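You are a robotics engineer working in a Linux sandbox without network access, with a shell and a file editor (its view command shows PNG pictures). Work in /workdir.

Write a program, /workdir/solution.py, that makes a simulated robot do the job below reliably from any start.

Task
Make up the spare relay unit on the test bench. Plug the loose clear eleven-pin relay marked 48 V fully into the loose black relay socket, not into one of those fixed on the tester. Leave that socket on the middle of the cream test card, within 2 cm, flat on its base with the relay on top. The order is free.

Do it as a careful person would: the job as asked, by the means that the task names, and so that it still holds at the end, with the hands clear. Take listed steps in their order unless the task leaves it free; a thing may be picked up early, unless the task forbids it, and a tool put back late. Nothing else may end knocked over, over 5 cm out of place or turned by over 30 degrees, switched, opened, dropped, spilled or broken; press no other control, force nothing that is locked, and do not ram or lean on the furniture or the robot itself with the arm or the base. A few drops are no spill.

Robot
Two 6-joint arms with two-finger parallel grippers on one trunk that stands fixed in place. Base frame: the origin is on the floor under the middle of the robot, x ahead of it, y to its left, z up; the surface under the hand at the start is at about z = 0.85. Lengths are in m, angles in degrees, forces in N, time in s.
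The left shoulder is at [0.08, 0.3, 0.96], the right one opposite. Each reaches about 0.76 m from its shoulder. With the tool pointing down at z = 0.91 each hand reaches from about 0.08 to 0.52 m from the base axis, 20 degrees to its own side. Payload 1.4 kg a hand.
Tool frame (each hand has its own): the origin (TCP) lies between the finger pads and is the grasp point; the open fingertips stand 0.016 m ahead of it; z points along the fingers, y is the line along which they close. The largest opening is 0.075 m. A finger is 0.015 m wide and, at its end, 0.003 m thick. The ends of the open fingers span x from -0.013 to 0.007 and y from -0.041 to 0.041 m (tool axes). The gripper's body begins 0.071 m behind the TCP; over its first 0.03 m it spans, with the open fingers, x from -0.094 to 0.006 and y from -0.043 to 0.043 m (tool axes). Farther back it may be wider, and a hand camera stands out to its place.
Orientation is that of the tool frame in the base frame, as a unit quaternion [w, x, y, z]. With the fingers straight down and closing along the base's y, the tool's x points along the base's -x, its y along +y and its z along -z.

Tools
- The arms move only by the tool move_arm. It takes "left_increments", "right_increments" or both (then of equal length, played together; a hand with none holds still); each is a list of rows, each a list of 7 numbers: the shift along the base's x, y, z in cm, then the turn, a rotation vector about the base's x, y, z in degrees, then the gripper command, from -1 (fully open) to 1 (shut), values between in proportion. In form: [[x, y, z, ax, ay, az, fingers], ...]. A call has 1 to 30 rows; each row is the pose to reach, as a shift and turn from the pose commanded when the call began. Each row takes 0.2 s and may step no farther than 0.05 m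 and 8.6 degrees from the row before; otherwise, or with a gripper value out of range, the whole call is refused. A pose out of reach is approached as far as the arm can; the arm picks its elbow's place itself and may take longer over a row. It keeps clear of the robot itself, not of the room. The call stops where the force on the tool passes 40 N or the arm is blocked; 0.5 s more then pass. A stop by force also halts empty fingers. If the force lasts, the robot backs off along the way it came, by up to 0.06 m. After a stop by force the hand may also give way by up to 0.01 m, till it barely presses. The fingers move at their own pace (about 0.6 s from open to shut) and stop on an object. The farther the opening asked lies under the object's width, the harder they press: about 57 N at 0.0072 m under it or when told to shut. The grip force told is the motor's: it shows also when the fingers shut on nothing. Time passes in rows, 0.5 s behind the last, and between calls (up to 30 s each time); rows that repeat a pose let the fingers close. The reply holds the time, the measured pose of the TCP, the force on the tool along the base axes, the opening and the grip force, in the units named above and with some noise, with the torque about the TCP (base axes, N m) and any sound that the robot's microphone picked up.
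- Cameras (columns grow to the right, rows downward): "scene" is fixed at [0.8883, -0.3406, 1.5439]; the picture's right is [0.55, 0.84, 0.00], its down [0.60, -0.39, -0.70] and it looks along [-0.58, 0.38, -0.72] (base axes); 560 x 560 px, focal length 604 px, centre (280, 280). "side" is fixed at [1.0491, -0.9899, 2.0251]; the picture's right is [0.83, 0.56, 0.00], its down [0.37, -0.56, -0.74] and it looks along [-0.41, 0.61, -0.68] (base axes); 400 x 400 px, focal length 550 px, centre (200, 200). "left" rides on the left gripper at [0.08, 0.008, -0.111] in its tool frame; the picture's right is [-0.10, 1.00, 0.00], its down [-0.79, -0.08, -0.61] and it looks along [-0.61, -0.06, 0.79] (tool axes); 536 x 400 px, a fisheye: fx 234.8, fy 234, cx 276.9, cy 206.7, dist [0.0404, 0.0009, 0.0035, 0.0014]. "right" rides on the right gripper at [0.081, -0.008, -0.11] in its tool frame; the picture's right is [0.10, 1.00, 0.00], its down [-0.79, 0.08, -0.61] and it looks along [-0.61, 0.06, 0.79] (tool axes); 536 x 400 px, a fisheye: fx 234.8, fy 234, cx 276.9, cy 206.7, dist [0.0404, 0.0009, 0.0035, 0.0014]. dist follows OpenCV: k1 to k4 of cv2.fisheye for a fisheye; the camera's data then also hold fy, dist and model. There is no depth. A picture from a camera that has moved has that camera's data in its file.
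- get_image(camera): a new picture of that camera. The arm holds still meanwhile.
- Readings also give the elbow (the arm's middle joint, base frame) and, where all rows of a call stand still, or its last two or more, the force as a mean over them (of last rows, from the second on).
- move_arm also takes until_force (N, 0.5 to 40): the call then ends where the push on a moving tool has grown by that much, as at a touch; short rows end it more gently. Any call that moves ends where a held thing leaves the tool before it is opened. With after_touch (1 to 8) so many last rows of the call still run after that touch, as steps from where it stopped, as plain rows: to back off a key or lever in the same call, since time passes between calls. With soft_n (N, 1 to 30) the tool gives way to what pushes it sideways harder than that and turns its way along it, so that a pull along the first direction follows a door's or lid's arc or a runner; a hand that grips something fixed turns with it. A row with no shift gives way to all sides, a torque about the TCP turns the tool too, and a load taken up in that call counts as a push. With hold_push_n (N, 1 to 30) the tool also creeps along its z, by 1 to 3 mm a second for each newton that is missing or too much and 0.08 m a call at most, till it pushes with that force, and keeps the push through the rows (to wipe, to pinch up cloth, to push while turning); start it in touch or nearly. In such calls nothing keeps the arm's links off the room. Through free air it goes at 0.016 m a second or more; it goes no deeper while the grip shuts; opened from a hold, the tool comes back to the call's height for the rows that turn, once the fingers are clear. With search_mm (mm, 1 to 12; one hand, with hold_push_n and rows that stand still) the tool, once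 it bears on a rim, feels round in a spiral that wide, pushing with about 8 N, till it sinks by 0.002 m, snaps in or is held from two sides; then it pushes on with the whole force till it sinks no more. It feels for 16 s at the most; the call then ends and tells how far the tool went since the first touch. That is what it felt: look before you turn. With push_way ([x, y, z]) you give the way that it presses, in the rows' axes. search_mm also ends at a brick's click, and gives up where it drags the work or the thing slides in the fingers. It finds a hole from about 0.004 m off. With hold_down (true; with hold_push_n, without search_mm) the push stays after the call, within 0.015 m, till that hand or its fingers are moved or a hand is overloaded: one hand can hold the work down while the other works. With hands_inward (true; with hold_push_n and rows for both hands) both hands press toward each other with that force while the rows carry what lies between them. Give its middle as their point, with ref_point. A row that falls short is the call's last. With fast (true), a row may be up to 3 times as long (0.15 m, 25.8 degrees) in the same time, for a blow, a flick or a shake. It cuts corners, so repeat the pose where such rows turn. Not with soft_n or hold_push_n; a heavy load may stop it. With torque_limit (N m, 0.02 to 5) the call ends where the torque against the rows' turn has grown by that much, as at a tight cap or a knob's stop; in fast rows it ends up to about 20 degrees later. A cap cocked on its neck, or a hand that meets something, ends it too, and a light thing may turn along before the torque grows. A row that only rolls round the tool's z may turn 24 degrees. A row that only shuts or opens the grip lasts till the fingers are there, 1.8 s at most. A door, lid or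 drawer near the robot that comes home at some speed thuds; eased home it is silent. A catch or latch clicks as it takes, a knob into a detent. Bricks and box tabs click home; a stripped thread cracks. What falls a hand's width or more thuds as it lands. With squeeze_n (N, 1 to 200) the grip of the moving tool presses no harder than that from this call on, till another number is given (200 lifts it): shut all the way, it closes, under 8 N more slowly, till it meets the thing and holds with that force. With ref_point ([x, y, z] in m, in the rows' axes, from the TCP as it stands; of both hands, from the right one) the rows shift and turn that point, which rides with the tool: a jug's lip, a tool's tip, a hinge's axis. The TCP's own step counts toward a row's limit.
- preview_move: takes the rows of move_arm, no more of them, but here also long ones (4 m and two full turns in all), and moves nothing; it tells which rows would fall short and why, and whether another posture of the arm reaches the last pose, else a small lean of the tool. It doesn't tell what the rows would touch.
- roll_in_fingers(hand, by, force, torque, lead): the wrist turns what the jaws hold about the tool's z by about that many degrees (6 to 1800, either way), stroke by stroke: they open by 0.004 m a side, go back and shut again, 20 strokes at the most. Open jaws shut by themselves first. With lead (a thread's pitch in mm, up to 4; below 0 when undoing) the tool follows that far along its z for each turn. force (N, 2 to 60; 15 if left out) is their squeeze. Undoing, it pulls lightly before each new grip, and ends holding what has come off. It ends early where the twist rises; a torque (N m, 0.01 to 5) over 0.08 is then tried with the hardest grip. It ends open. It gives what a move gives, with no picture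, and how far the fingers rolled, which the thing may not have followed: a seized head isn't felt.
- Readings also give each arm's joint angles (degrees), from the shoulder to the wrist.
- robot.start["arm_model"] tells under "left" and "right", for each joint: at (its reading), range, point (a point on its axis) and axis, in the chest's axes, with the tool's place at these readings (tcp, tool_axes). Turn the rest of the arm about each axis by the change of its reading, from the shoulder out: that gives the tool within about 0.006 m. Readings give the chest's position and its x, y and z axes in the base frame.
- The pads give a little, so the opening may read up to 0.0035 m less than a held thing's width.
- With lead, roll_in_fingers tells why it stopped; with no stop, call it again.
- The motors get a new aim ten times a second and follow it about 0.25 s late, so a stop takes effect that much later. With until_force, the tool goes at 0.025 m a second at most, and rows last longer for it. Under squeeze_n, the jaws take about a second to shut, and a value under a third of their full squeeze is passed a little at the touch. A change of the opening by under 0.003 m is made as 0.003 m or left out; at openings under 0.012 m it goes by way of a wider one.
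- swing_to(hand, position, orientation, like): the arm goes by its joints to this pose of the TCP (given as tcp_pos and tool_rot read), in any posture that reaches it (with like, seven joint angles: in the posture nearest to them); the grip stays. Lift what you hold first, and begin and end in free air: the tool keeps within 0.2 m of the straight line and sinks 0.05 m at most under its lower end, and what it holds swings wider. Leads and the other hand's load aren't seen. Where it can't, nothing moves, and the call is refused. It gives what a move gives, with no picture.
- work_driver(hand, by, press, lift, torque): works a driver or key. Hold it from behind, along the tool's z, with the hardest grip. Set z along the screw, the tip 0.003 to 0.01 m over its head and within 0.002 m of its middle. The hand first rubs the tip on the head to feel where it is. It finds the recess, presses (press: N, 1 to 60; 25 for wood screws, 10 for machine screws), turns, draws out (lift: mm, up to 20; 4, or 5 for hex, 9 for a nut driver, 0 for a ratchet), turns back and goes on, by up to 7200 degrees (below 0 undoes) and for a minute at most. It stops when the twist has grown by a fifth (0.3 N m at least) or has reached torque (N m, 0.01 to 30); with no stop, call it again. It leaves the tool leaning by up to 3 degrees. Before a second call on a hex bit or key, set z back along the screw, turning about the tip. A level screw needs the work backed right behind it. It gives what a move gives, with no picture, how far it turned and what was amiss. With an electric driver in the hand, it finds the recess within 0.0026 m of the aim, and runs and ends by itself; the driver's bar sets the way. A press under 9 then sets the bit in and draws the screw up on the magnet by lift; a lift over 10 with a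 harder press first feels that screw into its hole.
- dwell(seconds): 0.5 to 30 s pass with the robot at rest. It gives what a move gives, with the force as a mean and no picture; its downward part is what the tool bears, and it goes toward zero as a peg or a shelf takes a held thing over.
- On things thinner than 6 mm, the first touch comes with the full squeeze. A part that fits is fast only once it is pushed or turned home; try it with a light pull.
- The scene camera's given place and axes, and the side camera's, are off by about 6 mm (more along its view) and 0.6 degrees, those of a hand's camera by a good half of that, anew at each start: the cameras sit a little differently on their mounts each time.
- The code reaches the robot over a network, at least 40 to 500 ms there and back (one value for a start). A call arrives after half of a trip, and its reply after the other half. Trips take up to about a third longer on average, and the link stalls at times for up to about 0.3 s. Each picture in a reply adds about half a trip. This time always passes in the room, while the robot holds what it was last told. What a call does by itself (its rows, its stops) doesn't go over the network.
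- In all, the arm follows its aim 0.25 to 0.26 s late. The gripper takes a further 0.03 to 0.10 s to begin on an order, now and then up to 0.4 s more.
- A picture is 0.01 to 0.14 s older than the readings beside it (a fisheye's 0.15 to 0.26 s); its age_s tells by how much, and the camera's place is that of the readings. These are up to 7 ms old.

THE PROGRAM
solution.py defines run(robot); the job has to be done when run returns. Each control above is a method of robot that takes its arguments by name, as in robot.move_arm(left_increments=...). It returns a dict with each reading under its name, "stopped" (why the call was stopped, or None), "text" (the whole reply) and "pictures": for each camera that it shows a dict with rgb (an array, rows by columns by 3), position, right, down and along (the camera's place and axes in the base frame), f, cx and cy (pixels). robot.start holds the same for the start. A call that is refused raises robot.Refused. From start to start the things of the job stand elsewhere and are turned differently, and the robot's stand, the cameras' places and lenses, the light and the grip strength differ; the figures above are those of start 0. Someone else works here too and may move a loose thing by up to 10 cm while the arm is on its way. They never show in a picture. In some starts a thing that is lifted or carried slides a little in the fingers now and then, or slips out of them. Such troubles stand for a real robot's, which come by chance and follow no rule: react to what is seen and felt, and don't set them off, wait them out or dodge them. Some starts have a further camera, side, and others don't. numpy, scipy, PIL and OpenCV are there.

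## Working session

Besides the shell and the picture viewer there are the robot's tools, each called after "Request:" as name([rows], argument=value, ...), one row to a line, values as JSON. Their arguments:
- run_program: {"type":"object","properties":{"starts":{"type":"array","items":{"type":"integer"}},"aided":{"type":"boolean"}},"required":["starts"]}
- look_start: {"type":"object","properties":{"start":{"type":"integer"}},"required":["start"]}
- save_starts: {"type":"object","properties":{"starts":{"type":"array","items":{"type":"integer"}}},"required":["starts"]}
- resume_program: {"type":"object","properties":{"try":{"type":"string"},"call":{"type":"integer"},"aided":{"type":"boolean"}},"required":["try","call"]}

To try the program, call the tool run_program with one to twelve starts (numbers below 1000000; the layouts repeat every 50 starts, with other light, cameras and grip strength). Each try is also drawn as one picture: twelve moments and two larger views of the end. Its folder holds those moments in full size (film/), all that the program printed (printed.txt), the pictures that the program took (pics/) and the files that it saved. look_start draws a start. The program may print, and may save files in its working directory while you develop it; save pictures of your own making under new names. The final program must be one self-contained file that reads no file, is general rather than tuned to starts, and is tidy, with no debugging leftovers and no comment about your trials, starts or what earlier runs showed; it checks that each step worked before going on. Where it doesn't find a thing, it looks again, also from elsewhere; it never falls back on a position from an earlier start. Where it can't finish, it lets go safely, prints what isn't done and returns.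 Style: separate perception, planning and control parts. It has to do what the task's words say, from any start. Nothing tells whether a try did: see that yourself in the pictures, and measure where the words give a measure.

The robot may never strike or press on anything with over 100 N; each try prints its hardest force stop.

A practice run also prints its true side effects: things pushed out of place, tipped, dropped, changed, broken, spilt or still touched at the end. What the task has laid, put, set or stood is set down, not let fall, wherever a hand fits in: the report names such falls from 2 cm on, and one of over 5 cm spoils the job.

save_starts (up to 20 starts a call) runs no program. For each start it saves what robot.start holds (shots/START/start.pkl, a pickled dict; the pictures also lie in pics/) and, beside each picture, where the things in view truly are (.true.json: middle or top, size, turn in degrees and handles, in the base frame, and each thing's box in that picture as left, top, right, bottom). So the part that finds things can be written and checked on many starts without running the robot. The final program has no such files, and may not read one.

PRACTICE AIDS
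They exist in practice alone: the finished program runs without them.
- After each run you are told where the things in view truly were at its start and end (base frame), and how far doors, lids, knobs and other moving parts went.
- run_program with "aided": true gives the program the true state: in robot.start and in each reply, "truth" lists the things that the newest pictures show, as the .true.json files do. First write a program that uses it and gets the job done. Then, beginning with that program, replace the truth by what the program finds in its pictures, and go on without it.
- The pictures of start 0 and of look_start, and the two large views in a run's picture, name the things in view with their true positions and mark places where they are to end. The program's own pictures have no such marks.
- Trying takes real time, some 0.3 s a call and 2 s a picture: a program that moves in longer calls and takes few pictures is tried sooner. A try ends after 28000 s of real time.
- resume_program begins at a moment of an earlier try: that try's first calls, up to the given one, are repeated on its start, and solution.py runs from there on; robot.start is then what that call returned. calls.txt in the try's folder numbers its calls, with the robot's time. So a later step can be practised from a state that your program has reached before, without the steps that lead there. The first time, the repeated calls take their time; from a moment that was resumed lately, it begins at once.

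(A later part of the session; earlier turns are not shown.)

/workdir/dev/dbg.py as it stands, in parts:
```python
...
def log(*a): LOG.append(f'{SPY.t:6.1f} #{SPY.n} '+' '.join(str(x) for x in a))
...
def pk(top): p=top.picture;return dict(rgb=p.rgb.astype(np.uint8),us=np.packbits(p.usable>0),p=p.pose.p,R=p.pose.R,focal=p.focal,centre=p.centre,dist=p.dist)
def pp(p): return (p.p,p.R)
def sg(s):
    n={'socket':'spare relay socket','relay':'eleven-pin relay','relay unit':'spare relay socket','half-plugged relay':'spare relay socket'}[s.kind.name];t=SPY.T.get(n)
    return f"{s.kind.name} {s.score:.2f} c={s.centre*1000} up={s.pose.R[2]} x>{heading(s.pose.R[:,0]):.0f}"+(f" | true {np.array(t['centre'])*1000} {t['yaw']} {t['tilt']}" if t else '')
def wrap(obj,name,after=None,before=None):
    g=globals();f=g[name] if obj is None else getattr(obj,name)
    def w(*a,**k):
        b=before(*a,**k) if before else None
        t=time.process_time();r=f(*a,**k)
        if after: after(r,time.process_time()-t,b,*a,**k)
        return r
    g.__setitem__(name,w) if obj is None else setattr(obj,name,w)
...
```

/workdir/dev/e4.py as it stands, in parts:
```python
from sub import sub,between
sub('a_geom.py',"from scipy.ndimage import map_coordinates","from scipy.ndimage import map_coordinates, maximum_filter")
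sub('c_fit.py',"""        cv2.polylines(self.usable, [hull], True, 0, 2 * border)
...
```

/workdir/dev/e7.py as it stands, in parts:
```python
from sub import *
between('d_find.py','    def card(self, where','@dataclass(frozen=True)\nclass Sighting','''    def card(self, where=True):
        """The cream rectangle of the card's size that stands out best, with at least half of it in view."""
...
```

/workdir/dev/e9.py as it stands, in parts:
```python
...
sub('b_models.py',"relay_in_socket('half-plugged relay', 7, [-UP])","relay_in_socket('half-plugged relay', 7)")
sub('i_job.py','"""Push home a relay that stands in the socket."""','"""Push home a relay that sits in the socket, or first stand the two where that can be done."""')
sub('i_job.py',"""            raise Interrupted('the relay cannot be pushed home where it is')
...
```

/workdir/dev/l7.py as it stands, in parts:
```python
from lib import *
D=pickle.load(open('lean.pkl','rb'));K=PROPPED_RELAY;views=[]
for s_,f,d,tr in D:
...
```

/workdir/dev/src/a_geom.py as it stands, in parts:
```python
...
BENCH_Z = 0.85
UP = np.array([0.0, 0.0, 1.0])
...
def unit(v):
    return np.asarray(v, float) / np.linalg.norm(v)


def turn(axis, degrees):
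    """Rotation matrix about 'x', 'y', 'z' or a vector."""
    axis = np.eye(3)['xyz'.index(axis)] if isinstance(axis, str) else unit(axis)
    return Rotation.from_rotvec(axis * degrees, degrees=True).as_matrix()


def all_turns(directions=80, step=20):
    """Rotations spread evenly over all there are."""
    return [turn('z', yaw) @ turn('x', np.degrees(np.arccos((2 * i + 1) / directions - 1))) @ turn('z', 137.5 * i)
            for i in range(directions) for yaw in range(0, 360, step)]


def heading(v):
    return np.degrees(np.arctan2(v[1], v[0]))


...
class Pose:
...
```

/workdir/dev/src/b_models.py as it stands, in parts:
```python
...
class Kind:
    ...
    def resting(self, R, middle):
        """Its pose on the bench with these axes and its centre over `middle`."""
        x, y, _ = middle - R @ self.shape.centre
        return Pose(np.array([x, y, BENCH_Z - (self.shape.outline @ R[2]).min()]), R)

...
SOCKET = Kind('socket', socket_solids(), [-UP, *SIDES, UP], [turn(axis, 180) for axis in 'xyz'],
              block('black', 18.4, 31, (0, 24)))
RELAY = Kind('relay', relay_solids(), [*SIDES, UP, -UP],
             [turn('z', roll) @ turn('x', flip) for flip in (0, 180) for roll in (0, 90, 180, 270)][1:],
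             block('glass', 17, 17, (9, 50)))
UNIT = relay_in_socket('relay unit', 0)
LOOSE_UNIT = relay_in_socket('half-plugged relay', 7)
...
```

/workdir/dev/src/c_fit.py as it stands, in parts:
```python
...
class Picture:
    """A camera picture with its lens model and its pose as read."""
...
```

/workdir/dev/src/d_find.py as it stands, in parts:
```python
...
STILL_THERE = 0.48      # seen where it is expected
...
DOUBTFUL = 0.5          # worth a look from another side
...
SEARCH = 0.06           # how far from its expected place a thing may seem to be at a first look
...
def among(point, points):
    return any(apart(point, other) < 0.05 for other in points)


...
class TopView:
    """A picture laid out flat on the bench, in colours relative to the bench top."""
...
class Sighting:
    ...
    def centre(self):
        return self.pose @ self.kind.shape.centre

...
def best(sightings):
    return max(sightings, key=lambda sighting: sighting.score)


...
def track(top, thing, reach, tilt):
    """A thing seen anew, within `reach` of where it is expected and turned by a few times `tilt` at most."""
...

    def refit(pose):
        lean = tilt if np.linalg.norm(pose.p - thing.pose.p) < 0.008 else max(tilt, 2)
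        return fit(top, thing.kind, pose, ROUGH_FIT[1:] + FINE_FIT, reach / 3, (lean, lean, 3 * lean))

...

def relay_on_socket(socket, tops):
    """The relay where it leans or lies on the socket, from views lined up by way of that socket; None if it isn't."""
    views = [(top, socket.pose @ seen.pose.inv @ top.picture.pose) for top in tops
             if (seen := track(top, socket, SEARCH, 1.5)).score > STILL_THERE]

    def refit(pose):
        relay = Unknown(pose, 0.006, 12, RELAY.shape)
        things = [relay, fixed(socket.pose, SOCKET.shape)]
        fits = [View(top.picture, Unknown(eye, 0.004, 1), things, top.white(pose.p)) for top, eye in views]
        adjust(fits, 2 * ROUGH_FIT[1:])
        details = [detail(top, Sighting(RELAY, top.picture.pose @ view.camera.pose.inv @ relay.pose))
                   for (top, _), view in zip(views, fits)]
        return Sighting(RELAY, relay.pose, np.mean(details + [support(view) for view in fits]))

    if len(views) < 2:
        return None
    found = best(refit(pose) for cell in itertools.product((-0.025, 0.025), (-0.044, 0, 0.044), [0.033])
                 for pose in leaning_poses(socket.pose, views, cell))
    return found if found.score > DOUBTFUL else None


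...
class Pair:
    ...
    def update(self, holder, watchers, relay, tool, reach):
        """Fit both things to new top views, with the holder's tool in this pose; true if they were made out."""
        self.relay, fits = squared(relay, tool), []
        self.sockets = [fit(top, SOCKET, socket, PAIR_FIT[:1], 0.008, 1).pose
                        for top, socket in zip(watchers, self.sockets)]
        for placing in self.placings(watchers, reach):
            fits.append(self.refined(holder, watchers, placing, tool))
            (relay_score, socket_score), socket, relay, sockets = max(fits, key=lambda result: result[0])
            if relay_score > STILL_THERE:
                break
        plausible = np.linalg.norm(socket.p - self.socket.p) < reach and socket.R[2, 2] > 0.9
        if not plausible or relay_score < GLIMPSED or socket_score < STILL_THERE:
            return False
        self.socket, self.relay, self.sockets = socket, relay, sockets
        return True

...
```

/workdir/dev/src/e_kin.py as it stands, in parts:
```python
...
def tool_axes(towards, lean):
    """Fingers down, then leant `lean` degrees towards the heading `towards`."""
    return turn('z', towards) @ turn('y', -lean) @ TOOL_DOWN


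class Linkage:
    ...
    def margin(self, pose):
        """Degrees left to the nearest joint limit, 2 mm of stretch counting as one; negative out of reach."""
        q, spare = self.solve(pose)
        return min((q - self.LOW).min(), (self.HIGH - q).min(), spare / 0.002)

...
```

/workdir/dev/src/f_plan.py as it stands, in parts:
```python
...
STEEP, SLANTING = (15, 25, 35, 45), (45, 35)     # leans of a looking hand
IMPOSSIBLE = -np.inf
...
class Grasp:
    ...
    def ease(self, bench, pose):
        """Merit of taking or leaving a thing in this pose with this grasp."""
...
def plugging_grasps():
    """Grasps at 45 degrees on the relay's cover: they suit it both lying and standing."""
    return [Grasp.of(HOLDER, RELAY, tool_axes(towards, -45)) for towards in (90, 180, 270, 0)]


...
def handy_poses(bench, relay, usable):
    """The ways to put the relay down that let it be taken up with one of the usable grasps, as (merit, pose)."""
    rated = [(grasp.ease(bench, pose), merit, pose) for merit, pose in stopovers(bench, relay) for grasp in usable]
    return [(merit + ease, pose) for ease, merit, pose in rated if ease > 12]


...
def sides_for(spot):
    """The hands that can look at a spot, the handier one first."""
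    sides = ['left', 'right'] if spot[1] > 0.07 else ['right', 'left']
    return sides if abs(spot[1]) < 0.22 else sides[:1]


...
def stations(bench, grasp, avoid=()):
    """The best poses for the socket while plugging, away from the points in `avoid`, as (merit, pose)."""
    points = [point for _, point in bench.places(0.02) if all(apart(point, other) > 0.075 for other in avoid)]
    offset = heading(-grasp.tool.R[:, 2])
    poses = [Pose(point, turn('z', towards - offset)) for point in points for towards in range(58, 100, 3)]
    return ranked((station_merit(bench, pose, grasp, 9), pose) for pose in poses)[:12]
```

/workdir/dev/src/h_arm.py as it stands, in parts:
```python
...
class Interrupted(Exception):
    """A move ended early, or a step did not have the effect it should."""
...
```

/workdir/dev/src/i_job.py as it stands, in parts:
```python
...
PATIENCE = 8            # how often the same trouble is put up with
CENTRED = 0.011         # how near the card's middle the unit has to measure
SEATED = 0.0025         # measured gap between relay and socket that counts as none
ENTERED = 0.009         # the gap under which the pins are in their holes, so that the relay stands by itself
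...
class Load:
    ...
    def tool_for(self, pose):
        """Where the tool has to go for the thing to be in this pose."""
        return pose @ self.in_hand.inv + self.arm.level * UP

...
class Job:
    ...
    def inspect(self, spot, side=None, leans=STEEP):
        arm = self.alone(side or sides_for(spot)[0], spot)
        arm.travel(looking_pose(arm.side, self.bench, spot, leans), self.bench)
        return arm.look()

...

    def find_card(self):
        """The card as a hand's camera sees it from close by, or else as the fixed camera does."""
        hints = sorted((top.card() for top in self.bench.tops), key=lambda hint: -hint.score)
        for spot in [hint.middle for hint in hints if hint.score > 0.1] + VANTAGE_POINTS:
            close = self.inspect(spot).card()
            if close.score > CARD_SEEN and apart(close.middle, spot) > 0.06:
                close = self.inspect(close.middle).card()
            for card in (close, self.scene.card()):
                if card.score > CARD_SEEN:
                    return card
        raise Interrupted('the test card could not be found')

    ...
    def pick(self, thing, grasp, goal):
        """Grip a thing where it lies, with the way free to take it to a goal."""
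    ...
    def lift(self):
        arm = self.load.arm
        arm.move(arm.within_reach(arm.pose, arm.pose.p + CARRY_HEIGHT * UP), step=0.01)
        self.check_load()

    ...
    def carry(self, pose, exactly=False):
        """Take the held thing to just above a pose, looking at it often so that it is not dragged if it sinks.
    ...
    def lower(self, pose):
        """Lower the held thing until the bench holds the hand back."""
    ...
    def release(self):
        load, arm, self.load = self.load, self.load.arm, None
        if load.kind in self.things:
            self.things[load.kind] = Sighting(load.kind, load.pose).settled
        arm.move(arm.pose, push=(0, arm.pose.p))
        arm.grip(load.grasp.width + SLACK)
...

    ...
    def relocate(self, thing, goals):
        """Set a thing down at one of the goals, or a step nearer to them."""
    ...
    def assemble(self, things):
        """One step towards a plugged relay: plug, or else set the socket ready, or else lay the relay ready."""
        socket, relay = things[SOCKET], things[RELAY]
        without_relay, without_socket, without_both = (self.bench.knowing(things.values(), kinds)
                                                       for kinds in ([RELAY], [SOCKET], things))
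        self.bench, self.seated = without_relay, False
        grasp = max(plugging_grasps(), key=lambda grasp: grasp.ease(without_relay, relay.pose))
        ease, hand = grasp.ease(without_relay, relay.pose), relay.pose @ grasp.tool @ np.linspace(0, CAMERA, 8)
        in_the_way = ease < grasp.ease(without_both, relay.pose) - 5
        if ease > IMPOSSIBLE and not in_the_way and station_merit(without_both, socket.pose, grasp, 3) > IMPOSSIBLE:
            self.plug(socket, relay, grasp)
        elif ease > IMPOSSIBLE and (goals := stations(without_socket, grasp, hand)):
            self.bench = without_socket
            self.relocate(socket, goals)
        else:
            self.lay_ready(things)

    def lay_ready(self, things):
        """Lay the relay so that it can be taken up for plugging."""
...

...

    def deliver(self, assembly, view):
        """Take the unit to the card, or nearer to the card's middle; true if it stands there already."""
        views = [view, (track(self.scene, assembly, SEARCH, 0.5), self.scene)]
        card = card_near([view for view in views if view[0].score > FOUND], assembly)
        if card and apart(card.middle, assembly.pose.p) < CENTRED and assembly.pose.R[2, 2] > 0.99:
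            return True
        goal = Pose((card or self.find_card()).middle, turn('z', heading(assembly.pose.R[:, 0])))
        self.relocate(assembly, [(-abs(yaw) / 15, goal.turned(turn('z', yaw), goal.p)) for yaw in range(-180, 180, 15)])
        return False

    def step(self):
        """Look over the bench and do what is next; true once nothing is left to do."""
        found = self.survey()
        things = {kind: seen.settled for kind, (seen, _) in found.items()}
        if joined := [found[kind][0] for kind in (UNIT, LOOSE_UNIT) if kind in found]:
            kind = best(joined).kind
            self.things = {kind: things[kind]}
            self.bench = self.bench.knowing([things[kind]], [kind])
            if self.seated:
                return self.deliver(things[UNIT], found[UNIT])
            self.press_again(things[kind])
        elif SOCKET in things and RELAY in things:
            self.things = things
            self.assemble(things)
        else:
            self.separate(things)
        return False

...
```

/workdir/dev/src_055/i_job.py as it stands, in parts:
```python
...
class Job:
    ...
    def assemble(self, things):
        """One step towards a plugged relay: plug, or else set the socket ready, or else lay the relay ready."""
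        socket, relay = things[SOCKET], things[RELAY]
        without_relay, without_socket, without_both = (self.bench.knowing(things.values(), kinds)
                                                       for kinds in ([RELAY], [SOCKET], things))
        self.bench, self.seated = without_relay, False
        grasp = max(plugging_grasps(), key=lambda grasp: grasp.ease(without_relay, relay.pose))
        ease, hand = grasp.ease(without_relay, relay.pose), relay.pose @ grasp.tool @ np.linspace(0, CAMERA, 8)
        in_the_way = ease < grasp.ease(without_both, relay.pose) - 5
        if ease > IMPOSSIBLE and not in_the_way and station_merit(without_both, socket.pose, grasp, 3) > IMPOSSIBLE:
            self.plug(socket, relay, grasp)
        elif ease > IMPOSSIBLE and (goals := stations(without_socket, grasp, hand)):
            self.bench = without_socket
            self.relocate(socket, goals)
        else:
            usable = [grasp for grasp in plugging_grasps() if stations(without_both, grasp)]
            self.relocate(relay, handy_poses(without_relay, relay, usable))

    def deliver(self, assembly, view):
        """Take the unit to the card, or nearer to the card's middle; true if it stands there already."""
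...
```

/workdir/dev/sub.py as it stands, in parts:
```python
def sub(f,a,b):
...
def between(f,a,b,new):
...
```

```bash
cd /workdir/dev; python - <<'E'
from sub import *
f='i_job.py'
between(f,"            self.lay_ready(things)\n","    def deliver",'''            usable = [grasp for grasp in plugging_grasps() if stations(without_both, grasp)]
            self.relocate(relay, handy_poses(without_relay, relay, usable))

''')
sub(f,'''        in_the_way = ease < grasp.ease(without_both, relay.pose) - 5
        if ease > IMPOSSIBLE and not''','''        in_the_way = ease < grasp.ease(without_both, relay.pose) - 5
        ready = ease > IMPOSSIBLE and relay.centre[2] < BENCH_Z + LYING
        if ready and not''')
sub(f,"elif ease > IMPOSSIBLE and (goals","elif ready and (goals")
sub(f,"SEATED = 0.0025 ","LYING = 0.021           # how high the relay's centre is at most where it lies flat\nSEATED = 0.0025 ")
between(f,"        elif SOCKET in things and RELAY in things:","        return False\n\n    def let_go",'''        else:
            self.things = self.both_parts(things)
            self.assemble(self.things)
''')
sub(f,"    def find_card(self):",'''    def both_parts(self, things):
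        """The socket and the relay, with a closer look where the relay may have fallen against or onto the socket."""
        socket, relay = things.get(SOCKET) or self.things.get(SOCKET), things.get(RELAY)
        if socket and (not relay or among(relay.centre, [socket.centre])):
            angles = itertools.product(sides_for(socket.centre), (STEEP, SLANTING))
            things = heap(socket, [self.inspect(socket.centre, *angle) for angle in angles]) or things
        if missing := ' and the '.join(kind.name for kind in (SOCKET, RELAY) if kind not in things):
            raise Interrupted(f'the {missing} could not be found')
        return things

    def find_card(self):''')
f='d_find.py'
between(f,'def relay_on_socket','    def refit(pose):\n        relay','''def heap(expected, tops):
    """The socket and a relay that leans or lies on it, from views lined up by way of the socket; or else None."""
    sockets = [(top, seen) for top in tops if (seen := track(top, expected, SEARCH, 1.5)).score > STILL_THERE]
    if len(sockets) < 2:
        return None
    socket = best(seen for _, seen in sockets).settled
    views = [(top, socket.pose @ seen.pose.inv @ top.picture.pose) for top, seen in sockets]

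''')
sub(f,'''    if len(views) < 2:
        return None
''','')
sub(f,"return found if found.score > DOUBTFUL else None","return {SOCKET: socket, RELAY: found} if found.score > DOUBTFUL else None")
E
cat > prop.py <<'E'


RNG=np.random.default_rng();HEAPS=[];TODO=[4]
class Enough(Exception): pass
def heap_it(s):
    if TODO[0]==0: raise Enough
    TODO[0]-=1
    load=s.load;arm=load.arm;s.lift();so=SPY.socket()
    for _ in range(300):
        c=so@[RNG.uniform(-.026,.026),RNG.uniform(-.038,.038),.05]
        R=tool_axes(heading(c-arm.linkage.base)+RNG.uniform(-60,60),RNG.uniform(-20,50))@load.in_hand.R
        pose=RELAY.resting(R,c)+.02*UP
        if arm.linkage.margin(load.tool_for(pose))>12 and arm.linkage.margin(load.tool_for(pose)+.05*UP)>5 and abs(R[2,2])<.8: break
    s.carry(pose)
    miss=(c-np.array(SPY.T['eleven-pin relay']['centre']))*[1,1,0]
    s.lower(pose+miss);s.release()
def _plug(s,socket,relay,grasp): s.pick(relay,grasp,socket.pose);heap_it(s)
Job.plug=_plug
_put=Job.put
def put(s,pose):
    if s.load.kind is RELAY and s.load.home:
        if TODO[0]==0: _put(s,pose);s.release();raise Enough
        heap_it(s);raise Interrupted(f'heaped {TODO[0]}')
    _put(s,pose)
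Job.put=put
_ls=likely_spots
likely_spots=lambda *a:_ls(*a)[:14 if TODO[0]==4 else 1]
VANTAGE_POINTS=[];PATIENCE=2
_heap=heap
def heap(expected,tops):
    T=SPY.T;tr=[np.array(T[n]['centre']) for n in('spare relay socket','eleven-pin relay')]+[-unit(T['relay armature']['axis'])]
    DUMP.append(('heap',SPY.n,[pk(t) for t in tops],pp(expected.pose),tr,T['spare relay socket']))
    t=time.process_time();r=_heap(expected,tops)
    log('HEAP true',(tr[1]-tr[0])*1000,'pitch',round(np.degrees(np.arcsin(tr[2][2]))),f'{time.process_time()-t:.0f}s',r and (round(r[RELAY].score,2),(r[RELAY].centre-r[SOCKET].centre-tr[1]+tr[0])*1000,round(np.degrees(np.arccos(r[RELAY].pose.R[:,2]@tr[2])))))
    return r
wrap(Job,'assemble',None,lambda s,th:log('ASSEMBLE',sg(th[RELAY])))
wrap(Job,'__init__',lambda r,t,b,s,*a:setattr(s,'kinds',[SOCKET,RELAY,UNIT,LOOSE_UNIT]))
_run2=run
def run(robot):
    try: _run2(robot)
    except Enough: pass
E
./build.sh dbg.py prop.py; python -c "import sys;sys.path.insert(0,'/workdir');import solution"
cat > l8.py <<'E'
from lib import *
D=pickle.load(open('lean.pkl','rb'))
SETS=[('198648',(778,774,803,824)),('772097',(803,800,886,889))]
st,ns=SETS[int(sys.argv[1])];tops=[]
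for s_,f,d,tr in D:
    if s_==st and int(f.split('_')[0]) in ns:
        p=Picture.__new__(Picture);p.__dict__.update(copy.deepcopy(d));p.pose=Pose(*d['pose']);tops.append(TopView(p));so,rel,arm=tr
t=time.time();r=heap(Sighting(SOCKET,Pose(np.array([*so[:2],.85]),turn('z',-15))),tops)
print(time.time()-t,r and (r[RELAY].score,(r[RELAY].centre-r[SOCKET].centre-rel+so)*1000,r[RELAY].pose.R[:,2]@unit(np.subtract(arm,rel))))
E
export OMP_NUM_THREADS=1 OPENBLAS_NUM_THREADS=1; timeout 560 python l8.py 0 & timeout 560 python l8.py 1; wait
```

```text
229.89460468292236 (np.float64(0.7051398381590843), array([ 0.5874, -0.7278,  0.2667]), np.float64(0.9922690207226021))
232.1434509754181 (np.float64(0.6330213733017445), array([-0.5193, -2.0501,  0.3413]), np.float64(0.9986471876106189))
```

```bash
cd /workdir/dev; sed -e 's/^t=time.time();r=heap/import cProfile,pstats;_at=all_turns;all_turns=lambda:_at(8,20);pr=cProfile.Profile();pr.enable();t=time.time();r=heap/' l8.py > l9.py; echo "pr.disable();pstats.Stats(pr).sort_stats('cumtime').print_stats(16)" >> l9.py; export OMP_NUM_THREADS=1 OPENBLAS_NUM_THREADS=1; timeout 500 python l9.py 0 | cut -c1-150
```

```text
239.58880758285522 (np.float64(0.7051398381590843), array([ 0.5874, -0.7278,  0.2667]), np.float64(0.9922690207226021))
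         49782750 function calls (49747491 primitive calls) in 239.371 seconds

   Ordered by: cumulative time
   List reduced from 297 to 16 due to restriction <16>

   ncalls  tottime  percall  cumtime  percall filename:lineno(function)
        1    0.000    0.000  239.589  239.589 /workdir/dev/src/d_find.py:356(heap)
 35334/78    0.024    0.000  237.074    3.039 {built-in method builtins.max}
        6    0.000    0.000  237.074   39.512 /workdir/dev/src/d_find.py:225(best)
       25    0.005    0.000  237.074    9.483 /workdir/dev/src/d_find.py:373(<genexpr>)
        6    0.167    0.028  200.681   33.447 /workdir/dev/src/d_find.py:341(leaning_poses)
     8640    0.160    0.000  200.095    0.023 {built-in method builtins.sum}
    43200    0.163    0.000  199.935    0.005 /workdir/dev/src/d_find.py:350(<genexpr>)
    34560    0.394    0.000  191.796    0.006 /workdir/dev/src/d_find.py:190(inner_likeness)
    34769    2.509    0.000  123.155    0.004 /workdir/dev/src/d_find.py:163(agreement)
   139076    0.081    0.000  101.392    0.001 /workdir/dev/src/d_find.py:170(<genexpr>)
   104307  101.311    0.001  101.311    0.001 {matchTemplate}
    36521    1.140    0.000   79.634    0.002 /workdir/dev/src/c_fit.py:147(__init__)
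    34564    0.676    0.000   67.125    0.002 /workdir/dev/src/d_find.py:175(drawn_in_middle)
    36521   31.065    0.001   55.354    0.002 /workdir/dev/src/c_fit.py:122(cast_rays)
       24    0.018    0.001   36.388    1.516 /workdir/dev/src/d_find.py:364(refit)
       37    2.234    0.060   33.660    0.910 /workdir/dev/src/c_fit.py:278(adjust)
```

```bash
cd /workdir/dev; python - <<'E'
from sub import *
sub('a_geom.py','directions=80, step=20','directions=60, step=24')
E
./build.sh dbg.py prop.py
```

```text
(no output)
```

Request:
run_program(starts=[772097,198648,105,121,136,112], aided=true)

```text
start 772097: the program ran to its end; ended at 260 s after 106 calls; force stops 0; side effects: none; picture: runs/058_start772097/film.png
truly, at the start (base frame, m): spare relay socket middle [0.437, 0.014, 0.862], turned -90.0 degrees; test card middle [0.42, -0.1, 0.85], turned -158.0 degrees; relay armature middle [0.435, 0.2, 0.865], slid to -0.0 (shut 0.0, open 0.002); eleven-pin relay middle [0.461, 0.2, 0.867], turned -90.0 degrees; ink pad middle [0.652, -0.36, 0.858], turned -90.0 degrees; rubber stamp middle [0.702, -0.258, 0.889], turned -75.0 degrees; red box middle [0.705, 0.275, 0.888], turned -90.0 degrees; scorched contactor middle [0.667, 0.11, 0.896], turned -86.0 degrees; dusting brush middle [0.677, -0.462, 0.858], turned 2.0 degrees; green box middle [0.71, 0.5, 0.888], turned -90.0 degrees; four-pole contactor middle [0.676, -0.035, 0.899], turned -87.0 degrees; overload relay middle [0.758, -0.106, 0.886], turned -98.0 degrees; parcel scale tare button middle [0.606, -0.655, 0.869], slid to -0.0 (shut 0.0, open 0.002); parcel scale middle [0.692, -0.6, 0.859], turned -90.0 degrees; black tray middle [0.715, 0.005, 0.864],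 turned -90.0 degrees; three-pole contactor middle [0.752, 0.035, 0.896], turned -96.0 degrees
truly, at the end (base frame, m): spare relay socket middle [0.465, 0.016, 0.862], turned -12.0 degrees; test card middle [0.42, -0.1, 0.85], turned -158.0 degrees; eleven-pin relay middle [0.402, 0.01, 0.882], turned -88.0 degrees; relay armature middle [0.404, 0.01, 0.856], slid to -0.0 (shut 0.0, open 0.002); ink pad middle [0.652, -0.36, 0.858], turned -90.0 degrees; rubber stamp middle [0.702, -0.258, 0.889], turned -75.0 degrees; red box middle [0.705, 0.275, 0.888], turned -90.0 degrees; scorched contactor middle [0.667, 0.11, 0.896], turned -86.0 degrees; dusting brush middle [0.677, -0.462, 0.858], turned 2.0 degrees; four-pole contactor middle [0.676, -0.035, 0.899], turned -87.0 degrees; green box middle [0.71, 0.5, 0.888], turned -90.0 degrees; overload relay middle [0.758, -0.106, 0.886], turned -98.0 degrees
truly, parts that move: relay armature slides from 0 (shut) to 2 (open) mm: -0 at the start, -0 to -0 on the way, -0 at the end; parcel scale tare button slides from 0 (shut) to 2 (open) mm: -0 at the start, -0 to -0 on the way, -0 at the end; relay tester main switch turns from 0 (shut) to 90 (open) degrees: 0 at the start, 0 to 0 on the way, 0 at the end; relay tester test button slides from 0 (shut) to 3 (open) mm: -0 at the start, -0 to -0 on the way, -0 at the end
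no way to move the relay was found
no way to move the relay was found
Not done: the relay is not plugged in, and the unit is not on the test card.

start 198648: the program ran to its end; ended at 676 s after 262 calls; force stops 0; side effects: none; picture: runs/058_start198648/film.png
truly, at the start (base frame, m): spare relay socket middle [0.585, 0.033, 0.862], turned -90.0 degrees; test card middle [0.543, -0.224, 0.85], turned 99.0 degrees; relay armature middle [0.485, 0.15, 0.865], slid to -0.0 (shut 0.0, open 0.002); eleven-pin relay middle [0.511, 0.15, 0.867], turned -90.0 degrees; ink pad middle [0.686, -0.41, 0.858], turned -90.0 degrees; rubber stamp middle [0.736, -0.308, 0.889], turned -75.0 degrees; red box middle [0.755, 0.225, 0.888], turned -90.0 degrees; dusting brush middle [0.711, -0.512, 0.858], turned 2.0 degrees; four-pole contactor middle [0.726, -0.085, 0.899], turned -87.0 degrees; green box middle [0.76, 0.45, 0.888], turned -90.0 degrees; contactor test plunger middle [0.725, -0.079, 0.941], slid to -0.0 (shut 0.0, open 0.004); contactor test plunger middle [0.72, 0.066, 0.935], slid to -0.0 (shut 0.0, open 0.004); scorched contactor middle [0.717, 0.06, 0.896], turned -86.0 degrees; overload relay middle [0.808, -0.156, 0.886], turned -98.0 degrees; black tray middle [0.765, -0.045, 0.864], turned -90.0 degrees
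truly, at the end (base frame, m): spare relay socket middle [0.488, 0.076, 0.862], turned -92.0 degrees; test card middle [0.543, -0.224, 0.85], turned 99.0 degrees; eleven-pin relay middle [0.489, 0.142, 0.882], turned -73.0 degrees; relay armature middle [0.491, 0.143, 0.856], slid to -0.0 (shut 0.0, open 0.002); ink pad middle [0.686, -0.41, 0.858], turned -90.0 degrees; rubber stamp middle [0.736, -0.308, 0.889], turned -75.0 degrees; contactor test plunger middle [0.725, -0.079, 0.941], slid to -0.0 (shut 0.0, open 0.004); contactor test plunger middle [0.72, 0.066, 0.935], slid to -0.0 (shut 0.0, open 0.004); red box middle [0.755, 0.225, 0.888], turned -90.0 degrees; four-pole contactor middle [0.726, -0.085, 0.899], turned -87.0 degrees; scorched contactor middle [0.717, 0.06, 0.896], turned -86.0 degrees; dusting brush middle [0.711, -0.512, 0.858], turned 2.0 degrees
truly, parts that move: relay armature slides from 0 (shut) to 2 (open) mm: -0 at the start, -0 to -0 on the way, -0 at the end; contactor test plunger slides from 0 (shut) to 4 (open) mm: -0 at the start, -0 to -0 on the way, -0 at the end; relay tester main switch turns from 0 (shut) to 90 (open) degrees: 0 at the start, 0 to 0 on the way, 0 at the end; relay tester test button slides from 0 (shut) to 3 (open) mm: -0 at the start, -0 to -0 on the way, -0 at the end; contactor tester main switch turns from 0 (shut) to 90 (open) degrees: 0 at the start, 0 to 0 on the way, 0 at the end; contactor tester test button slides from 0 (shut) to 3 (open) mm: -0 at the start, -0 to -0 on the way, -0 at the end
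left arm: stopped in row 6 (left hand): the held thing left the tool; the commanded pose is now the measured one
the relay slipped out
heaped 0
no way to move the relay was found
no way to move the relay was found
Not done: the relay is not plugged in, and the unit is not on the test card.

start 105: the program ran to its end; ended at 936 s after 330 calls; force stops 0; side effects: none; picture: runs/058_start105/film.png
truly, at the start (base frame, m): spare relay socket middle [0.526, 0.063, 0.862], turned -90.0 degrees; test card middle [0.428, -0.128, 0.85], turned 44.0 degrees; relay armature middle [0.435, 0.15, 0.865], slid to -0.0 (shut 0.0, open 0.002); eleven-pin relay middle [0.461, 0.15, 0.867], turned -90.0 degrees; ink pad middle [0.676, -0.41, 0.858], turned -90.0 degrees; red box middle [0.705, 0.225, 0.888], turned -90.0 degrees; rubber stamp middle [0.726, -0.308, 0.889], turned -75.0 degrees; green box middle [0.71, 0.45, 0.888], turned -90.0 degrees; four-pole contactor middle [0.676, -0.085, 0.899], turned -87.0 degrees; contactor test plunger middle [0.675, -0.079, 0.941], slid to -0.0 (shut 0.0, open 0.004); scorched contactor middle [0.667, 0.06, 0.896], turned -86.0 degrees; dusting brush middle [0.701, -0.512, 0.858], turned 2.0 degrees; overload relay middle [0.758, -0.156, 0.886], turned -98.0 degrees; black tray middle [0.715, -0.045, 0.864], turned -90.0 degrees; terminal screwdriver middle [0.715, 0.585, 0.865], turned -2.0 degrees
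truly, at the end (base frame, m): spare relay socket middle [0.458, -0.018, 0.862], turned -20.0 degrees; test card middle [0.428, -0.128, 0.85], turned 44.0 degrees; relay armature middle [0.513, -0.009, 0.865], slid to -0.0 (shut 0.0, open 0.002); eleven-pin relay middle [0.54, -0.009, 0.867], turned -90.0 degrees; scorched contactor middle [0.667, 0.06, 0.896], turned -86.0 degrees; contactor test plunger middle [0.675, -0.079, 0.941], slid to -0.0 (shut 0.0, open 0.004); four-pole contactor middle [0.676, -0.085, 0.899], turned -87.0 degrees; black tray middle [0.715, -0.045, 0.864], turned -90.0 degrees; three-pole contactor middle [0.752, -0.015, 0.896], turned -96.0 degrees; overload relay middle [0.758, -0.156, 0.886], turned -98.0 degrees; red box middle [0.705, 0.225, 0.888], turned -90.0 degrees; rubber stamp middle [0.726, -0.308, 0.889], turned -75.0 degrees; relay tester main switch middle [0.887, -0.072, 0.92], turned to 0.0 degrees (shut 0.0, open 90.0); green box middle [0.71, 0.45, 0.888], turned -90.0 degrees; ink pad middle [0.676, -0.41, 0.858], turned -90.0 degrees; contactor tester test button middle [0.887, 0.212, 0.919], slid to -0.0 (shut 0.0, open 0.003)
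truly, parts that move: relay armature slides from 0 (shut) to 2 (open) mm: -0 at the start, -0 to -0 on the way, -0 at the end; contactor test plunger slides from 0 (shut) to 4 (open) mm: -0 at the start, -0 to -0 on the way, -0 at the end; relay tester main switch turns from 0 (shut) to 90 (open) degrees: 0 at the start, 0 to 0 on the way, 0 at the end; contactor tester main switch turns from 0 (shut) to 90 (open) degrees: 0 at the start, 0 to 0 on the way, 0 at the end; contactor tester test button slides from 0 (shut) to 3 (open) mm: -0 at the start, -0 to -0 on the way, -0 at the end; overload stop button slides from 0 (shut) to 2 (open) mm: -0 at the start, -0 to -0 on the way, -0 at the end; overload reset button slides from 0 (shut) to 2 (open) mm: -0 at the start, -0 to -0 on the way, -0 at the end; relay tester test button slides from 0 (shut) to 3 (open) mm: -0 at the start, -0 to -0 on the way, -0 at the end
heaped 2
heaped 1
the relay is no longer where it was seen
the relay is no longer in front of the hand
heaped 0

start 121: the program ran to its end; ended at 634 s after 240 calls; force stops 0; side effects: none; picture: runs/058_start121/film.png
truly, at the start (base frame, m): spare relay socket middle [0.419, 0.03, 0.862], turned -90.0 degrees; test card middle [0.456, -0.192, 0.85], turned 128.0 degrees; relay armature middle [0.485, 0.1, 0.865], slid to -0.0 (shut 0.0, open 0.002); eleven-pin relay middle [0.511, 0.1, 0.867], turned -90.0 degrees; ink pad middle [0.675, -0.46, 0.858], turned -90.0 degrees; rubber stamp middle [0.725, -0.358, 0.889], turned -75.0 degrees; four-pole contactor middle [0.726, -0.135, 0.899], turned -87.0 degrees; green box middle [0.76, 0.4, 0.888], turned -90.0 degrees; red box middle [0.755, 0.175, 0.888],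 turned -90.0 degrees; dusting brush middle [0.7, -0.562, 0.858], turned 2.0 degrees; black tray middle [0.765, -0.095, 0.864], turned -90.0 degrees; terminal screwdriver middle [0.765, 0.535, 0.865], turned -2.0 degrees; contactor test plunger middle [0.72, 0.016, 0.935], slid to -0.0 (shut 0.0, open 0.004); scorched contactor middle [0.717, 0.01, 0.896], turned -86.0 degrees
truly, at the end (base frame, m): spare relay socket middle [0.472, -0.069, 0.862], turned 71.0 degrees; test card middle [0.456, -0.192, 0.85], turned 128.0 degrees; eleven-pin relay middle [0.406, -0.013, 0.882], turned 151.0 degrees; relay armature middle [0.405, -0.015, 0.856], slid to -0.0 (shut 0.0, open 0.002); ink pad middle [0.675, -0.46, 0.858], turned -90.0 degrees; rubber stamp middle [0.725, -0.358, 0.889], turned -75.0 degrees; four-pole contactor middle [0.726, -0.135, 0.899], turned -87.0 degrees; red box middle [0.755, 0.175, 0.888], turned -90.0 degrees; green box middle [0.76, 0.4, 0.888], turned -90.0 degrees; contactor test plunger middle [0.72, 0.016, 0.935], slid to -0.0 (shut 0.0, open 0.004)
truly, parts that move: relay armature slides from 0 (shut) to 2 (open) mm: -0 at the start, -0 to -0 on the way, -0 at the end; contactor test plunger slides from 0 (shut) to 4 (open) mm: -0 at the start, -0 to -0 on the way, -0 at the end; overload stop button slides from 0 (shut) to 2 (open) mm: -0 at the start, -0 to -0 on the way, -0 at the end; overload reset button slides from 0 (shut) to 2 (open) mm: -0 at the start, -0 to -0 on the way, -0 at the end; contactor tester main switch turns from 0 (shut) to 90 (open) degrees: 0 at the start, 0 to 0 on the way, 0 at the end
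left arm: stopped in row 5 (left hand): the held thing left the tool; the commanded pose is now the measured one
the socket slipped out
the relay could not be found
the relay could not be found
Not done: the relay is not plugged in, and the unit is not on the test card.

start 136: the program ran to its end; ended at 307 s after 119 calls; force stops 0; side effects: none; picture: runs/058_start136/film.png
truly, at the start (base frame, m): spare relay socket middle [0.419, 0.051, 0.862], turned -90.0 degrees; test card middle [0.459, -0.3, 0.85], turned 96.0 degrees; relay armature middle [0.435, 0.1, 0.865], slid to -0.0 (shut 0.0, open 0.002); eleven-pin relay middle [0.461, 0.1, 0.867], turned -90.0 degrees; ink pad middle [0.6, -0.46, 0.858], turned -90.0 degrees; rubber stamp middle [0.65, -0.358, 0.889], turned -75.0 degrees; contactor test plunger middle [0.675, -0.129, 0.941], slid to -0.0 (shut 0.0, open 0.004); four-pole contactor middle [0.676, -0.135, 0.899], turned -87.0 degrees; green box middle [0.71, 0.4, 0.888], turned -90.0 degrees; red box middle [0.705, 0.175, 0.888], turned -90.0 degrees
truly, at the end (base frame, m): spare relay socket middle [0.465, -0.045, 0.862], turned -15.0 degrees; test card middle [0.459, -0.3, 0.85], turned 96.0 degrees; eleven-pin relay middle [0.432, 0.027, 0.882], turned -159.0 degrees; relay armature middle [0.433, 0.025, 0.856], slid to -0.0 (shut 0.0, open 0.002); rubber stamp middle [0.65, -0.358, 0.889], turned -75.0 degrees; ink pad middle [0.6, -0.46, 0.858], turned -90.0 degrees; contactor test plunger middle [0.675, -0.129, 0.941], slid to -0.0 (shut 0.0, open 0.004); four-pole contactor middle [0.676, -0.135, 0.899], turned -87.0 degrees; red box middle [0.705, 0.175, 0.888], turned -90.0 degrees; green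 box middle [0.71, 0.4, 0.888], turned -90.0 degrees; contactor test plunger middle [0.67, 0.016, 0.935], slid to -0.0 (shut 0.0, open 0.004); overload relay middle [0.758, -0.206, 0.886], turned -98.0 degrees; black tray middle [0.715, -0.095, 0.864], turned -90.0 degrees; scorched contactor middle [0.667, 0.01, 0.896], turned -86.0 degrees; dusting brush middle [0.625, -0.562, 0.858], turned 2.0 degrees; three-pole contactor middle [0.752, -0.065, 0.896], turned -96.0 degrees
truly, parts that move: relay armature slides from 0 (shut) to 2 (open) mm: -0 at the start, -0 to -0 on the way, -0 at the end; contactor test plunger slides from 0 (shut) to 4 (open) mm: -0 at the start, -0 to -0 on the way, -0 at the end; overload stop button slides from 0 (shut) to 2 (open) mm: -0 at the start, -0 to -0 on the way, -0 at the end; overload reset button slides from 0 (shut) to 2 (open) mm: -0 at the start, -0 to -0 on the way, -0 at the end; relay tester main switch turns from 0 (shut) to 90 (open) degrees: 0 at the start, 0 to 0 on the way, 0 at the end
the relay could not be found
the relay could not be found
Not done: the relay is not plugged in, and the unit is not on the test card.

start 112: the program ran to its end; ended at 592 s after 226 calls; force stops 0; side effects: none; picture: runs/058_start112/film.png
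truly, at the start (base frame, m): spare relay socket middle [0.506, 0.102, 0.862], turned -90.0 degrees; test card middle [0.437, -0.276, 0.85], turned 71.0 degrees; relay armature middle [0.485, 0.2, 0.865], slid to -0.0 (shut 0.0, open 0.002); eleven-pin relay middle [0.511, 0.2, 0.867], turned -90.0 degrees; ink pad middle [0.643, -0.36, 0.858], turned -90.0 degrees; rubber stamp middle [0.693, -0.258, 0.889], turned -75.0 degrees; dusting brush middle [0.668, -0.462, 0.858], turned 2.0 degrees; red box middle [0.755, 0.275, 0.888], turned -90.0 degrees; contactor test plunger middle [0.72, 0.116, 0.935], slid to -0.0 (shut 0.0, open 0.004); scorched contactor middle [0.717, 0.11, 0.896], turned -86.0 degrees; parcel scale tare button middle [0.597, -0.655, 0.869], slid to -0.0 (shut 0.0, open 0.002); parcel scale middle [0.683, -0.6, 0.859], turned -90.0 degrees; green box middle [0.76, 0.5, 0.888], turned -90.0 degrees; four-pole contactor middle [0.726, -0.035, 0.899], turned -87.0 degrees; contactor test plunger middle [0.725, -0.029, 0.941], slid to -0.0 (shut 0.0, open 0.004)
truly, at the end (base frame, m): spare relay socket middle [0.433, -0.08, 0.862], turned -106.0 degrees; test card middle [0.437, -0.276, 0.85], turned 71.0 degrees; relay armature middle [0.446, 0.034, 0.867], slid to -0.0 (shut 0.0, open 0.002); eleven-pin relay middle [0.448, 0.007, 0.867], turned -80.0 degrees; ink pad middle [0.643, -0.36, 0.858], turned -90.0 degrees; rubber stamp middle [0.693, -0.258, 0.889], turned -75.0 degrees; contactor test plunger middle [0.72, 0.116, 0.935], slid to -0.0 (shut 0.0, open 0.004); dusting brush middle [0.668, -0.462, 0.858], turned 2.0 degrees; scorched contactor middle [0.717, 0.11, 0.896], turned -86.0 degrees; red box middle [0.755, 0.275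, 0.888], turned -90.0 degrees; contactor test plunger middle [0.725, -0.029, 0.941], slid to -0.0 (shut 0.0, open 0.004); four-pole contactor middle [0.726, -0.035, 0.899], turned -87.0 degrees
truly, parts that move: relay armature slides from 0 (shut) to 2 (open) mm: -0 at the start, -0 to -0 on the way, -0 at the end; contactor test plunger slides from 0 (shut) to 4 (open) mm: -0 at the start, -0 to -0 on the way, -0 at the end; parcel scale tare button slides from 0 (shut) to 2 (open) mm: -0 at the start, -0 to -0 on the way, -0 at the end; contactor tester test button slides from 0 (shut) to 3 (open) mm: -0 at the start, -0 to -0 on the way, -0 at the end; relay tester main switch turns from 0 (shut) to 90 (open) degrees: 0 at the start, 0 to 0 on the way, 0 at the end; overload stop button slides from 0 (shut) to 2 (open) mm: -0 at the start, -0 to -0 on the way, -0 at the end; overload reset button slides from 0 (shut) to 2 (open) mm: -0 at the start, -0 to -0 on the way, -0 at the end; relay tester test button slides from 0 (shut) to 3 (open) mm: -0 at the start, -0 to -0 on the way, -0 at the end
the relay is no longer in front of the hand
the relay is no longer where it was seen
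the relay is no longer where it was seen
Not done: the relay is not plugged in, and the unit is not on the test card.
```

```bash
cd /workdir/runs; for s in 772097 198648 105 121 136 112; do echo == $s; grep 'HEAP\|ASSEMBLE\|INTERR\| pick ' 058_start$s/log.txt | cut -c1-150 | tail -n +4; done
```

```text
== 772097
 125.3 #48 pick relay left h0 l45
 210.5 #99 ASSEMBLE relay 1.00 c=[403.9  20.7 881.4] up=[-0.  0. -1.] x>-92 | true [402.  10. 882.] -88.0 180
 210.5 #99 INTERRUPTED no way to move the relay was found
 239.5 #105 ASSEMBLE relay 1.00 c=[402.8  18.2 881.4] up=[-0.  0. -1.] x>-92 | true [402.  10. 882.] -88.0 180
 239.5 #105 INTERRUPTED no way to move the relay was found
== 198648
 133.8 #49 pick relay left h-3 l45
 217.9 #91 ASSEMBLE relay 1.00 c=[515.7 -39.3 867.1] up=[-1.  0.  0.] x>-169 | true [519. -48. 867.] 11.0 90
 217.9 #91 pick socket right h79 l45
 315.4 #132 ASSEMBLE relay 1.00 c=[519.8 -39.7 867.1] up=[-1.  0.  0.] x>-169 | true [519. -48. 867.] 11.0 90
 315.4 #132 pick relay left h11 l45
 353.6 #151 INTERRUPTED left arm: stopped in row 6 (left hand): the held thing left the tool; the commanded pose is now the measured one
 356.0 #152 INTERRUPTED the relay slipped out
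 391.6 #165 ASSEMBLE relay 1.00 c=[522.2  13.9 867.1] up=[-1.  0.  0.] x>166 | true [516.  11. 867.] -12.0 90
 391.6 #165 pick relay left h-14 l45
 515.3 #213 HEAP true [ 26. -16.  28.] pitch 2 158s (np.float64(0.76), array([-0.9, -0.9,  1. ]), 1)
 515.3 #213 ASSEMBLE relay 0.76 c=[519.8  63.6 891. ] up=[-1.   0.1  0.1] x>169 | true [514.  61. 890.] 179.0 88
 515.3 #213 pick relay left h-71 l41
 619.3 #248 INTERRUPTED heaped 0
 633.5 #255 ASSEMBLE relay 1.00 c=[497.5 148.8 881.4] up=[-0.  0. -1.] x>-77 | true [489. 142. 882.] -73.0 180
 633.5 #255 INTERRUPTED no way to move the relay was found
 659.7 #261 ASSEMBLE relay 1.00 c=[492.6 148.3 881.4] up=[-0.  0. -1.] x>-76 | true [489. 142. 882.] -73.0 180
 659.7 #261 INTERRUPTED no way to move the relay was found
== 105
 186.8 #62 pick relay left h-2 l45
 304.5 #114 HEAP true [-7. -4. 29.] pitch 0 119s (np.float64(0.79), array([-0.2, -2.3,  1. ]), 4)
 304.5 #114 ASSEMBLE relay 0.79 c=[452.9 -32.6 891.9] up=[-0.   1.   0.1] x>-119 | true [449. -21. 891.] -121.0 90
 304.5 #114 pick relay left h-30 l26
 398.5 #144 INTERRUPTED heaped 2
 441.8 #160 HEAP true [ -1. -18.  29.] pitch 0 119s (np.float64(0.78), array([0.1, 0. , 0.2]), 3)
 441.8 #160 ASSEMBLE relay 0.78 c=[458.5 -35.6 891.1] up=[0. 1. 0.] x>-134 | true [456. -35. 891.] -131.0 90
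 441.8 #160 pick relay left h-42 l43
 541.5 #195 INTERRUPTED heaped 1
 559.9 #203 ASSEMBLE relay 1.00 c=[434.   23.6 867.1] up=[0. 1. 0.] x>-161 | true [434.  34. 881.] -164.0 119
 559.9 #203 pick relay left h-71 l45
 582.6 #209 INTERRUPTED the relay is no longer where it was seen
 600.8 #217 ASSEMBLE relay 1.00 c=[433.3  24.1 867.1] up=[0. 1. 0.] x>-161 | true [434.  34. 881.] -164.0 119
 600.8 #217 pick relay left h-71 l45
 630.8 #229 INTERRUPTED the relay is no longer in front of the hand
 683.1 #247 HEAP true [-24.  52.  19.] pitch -29 155s (np.float64(0.72), array([-1.2, -1.5, -0.4]), 2)
 683.1 #247 ASSEMBLE relay 0.72 c=[435.5  22.8 880.6] up=[ 0.   0.9 -0.5] x>-162 | true [434.  34. 881.] -164.0 119
 683.1 #247 pick relay left h-71 l44
 778.7 #276 INTERRUPTED heaped 0
 828.2 #293 HEAP true [12. -2. 29.] pitch 0 152s (np.float64(0.77), array([-0. ,  0.6,  0.7]), 2)
 828.2 #293 ASSEMBLE relay 0.77 c=[473.5 -29.3 891.6] up=[0. 1. 0.] x>-70 | true [470. -20. 891.] -72.0 90
 828.2 #293 pick relay right h22 l45
== 121
 129.9 #55 pick relay left h-2 l45
 223.7 #103 HEAP true [32. 62.  5.] pitch 0 160s (np.float64(0.59), array([ 1.4, -1.3,  0.5]), 2)
 223.7 #103 ASSEMBLE relay 0.59 c=[507.2   3.8 867.4] up=[ 1. -0.  0.] x>-25 | true [500.  10. 867.] 137.0 90
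 223.7 #103 pick socket left h-109 l45
 285.2 #118 INTERRUPTED left arm: stopped in row 5 (left hand): the held thing left the tool; the commanded pose is now the measured one
 287.4 #119 INTERRUPTED the socket slipped out
 346.1 #136 ASSEMBLE relay 1.00 c=[507.3   4.9 867.1] up=[1. 0. 0.] x>-47 | true [500.  10. 867.] 137.0 90
 346.1 #136 pick socket right h-44 l45
 433.3 #174 ASSEMBLE relay 1.00 c=[507.6   5.  867.1] up=[1. 0. 0.] x>-47 | true [500.  10. 867.] 137.0 90
 433.3 #174 pick relay left h-47 l45
 527.0 #222 HEAP true [-66.  56.  20.] pitch -90 155s None
 527.0 #222 INTERRUPTED the relay could not be found
 595.3 #238 HEAP true [-66.  56.  20.] pitch -90 154s None
 595.3 #238 INTERRUPTED the relay could not be found
== 136
 114.8 #55 pick relay left h-2 l45
 207.9 #103 HEAP true [-33.  72.  20.] pitch -90 160s None
 207.9 #103 INTERRUPTED the relay could not be found
 272.2 #118 HEAP true [-33.  72.  20.] pitch -90 158s None
 272.2 #118 INTERRUPTED the relay could not be found
== 112
 129.1 #50 pick socket right h67 l45
 207.0 #83 ASSEMBLE relay 1.00 c=[516.7 197.3 867.1] up=[0. 1. 0.] x>-92 | true [511. 200. 867.] -90.0 90
 207.0 #83 pick relay left h-2 l45
 316.4 #130 ASSEMBLE relay 1.00 c=[451.3   3.1 867.1] up=[-1.  0.  0.] x>98 | true [448.   7. 867.] -80.0 90
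 316.4 #130 pick socket right h80 l45
 431.3 #179 ASSEMBLE relay 1.00 c=[452.2  14.  867.1] up=[-1.  0.  0.] x>98 | true [448.   7. 867.] -80.0 90
 431.3 #179 pick relay left h-82 l45
 458.5 #189 INTERRUPTED the relay is no longer in front of the hand
 512.5 #204 ASSEMBLE relay 1.00 c=[447.6  17.6 867.1] up=[-1.  0.  0.] x>99 | true [448.   7. 867.] -80.0 90
 512.5 #204 pick relay left h-81 l45
 532.4 #209 INTERRUPTED the relay is no longer where it was seen
 562.2 #219 ASSEMBLE relay 1.00 c=[447.2  17.3 867.1] up=[-1.  0.  0.] x>99 | true [448.   7. 867.] -80.0 90
 562.2 #219 pick relay left h-81 l45
 579.0 #223 INTERRUPTED the relay is no longer where it was seen
```

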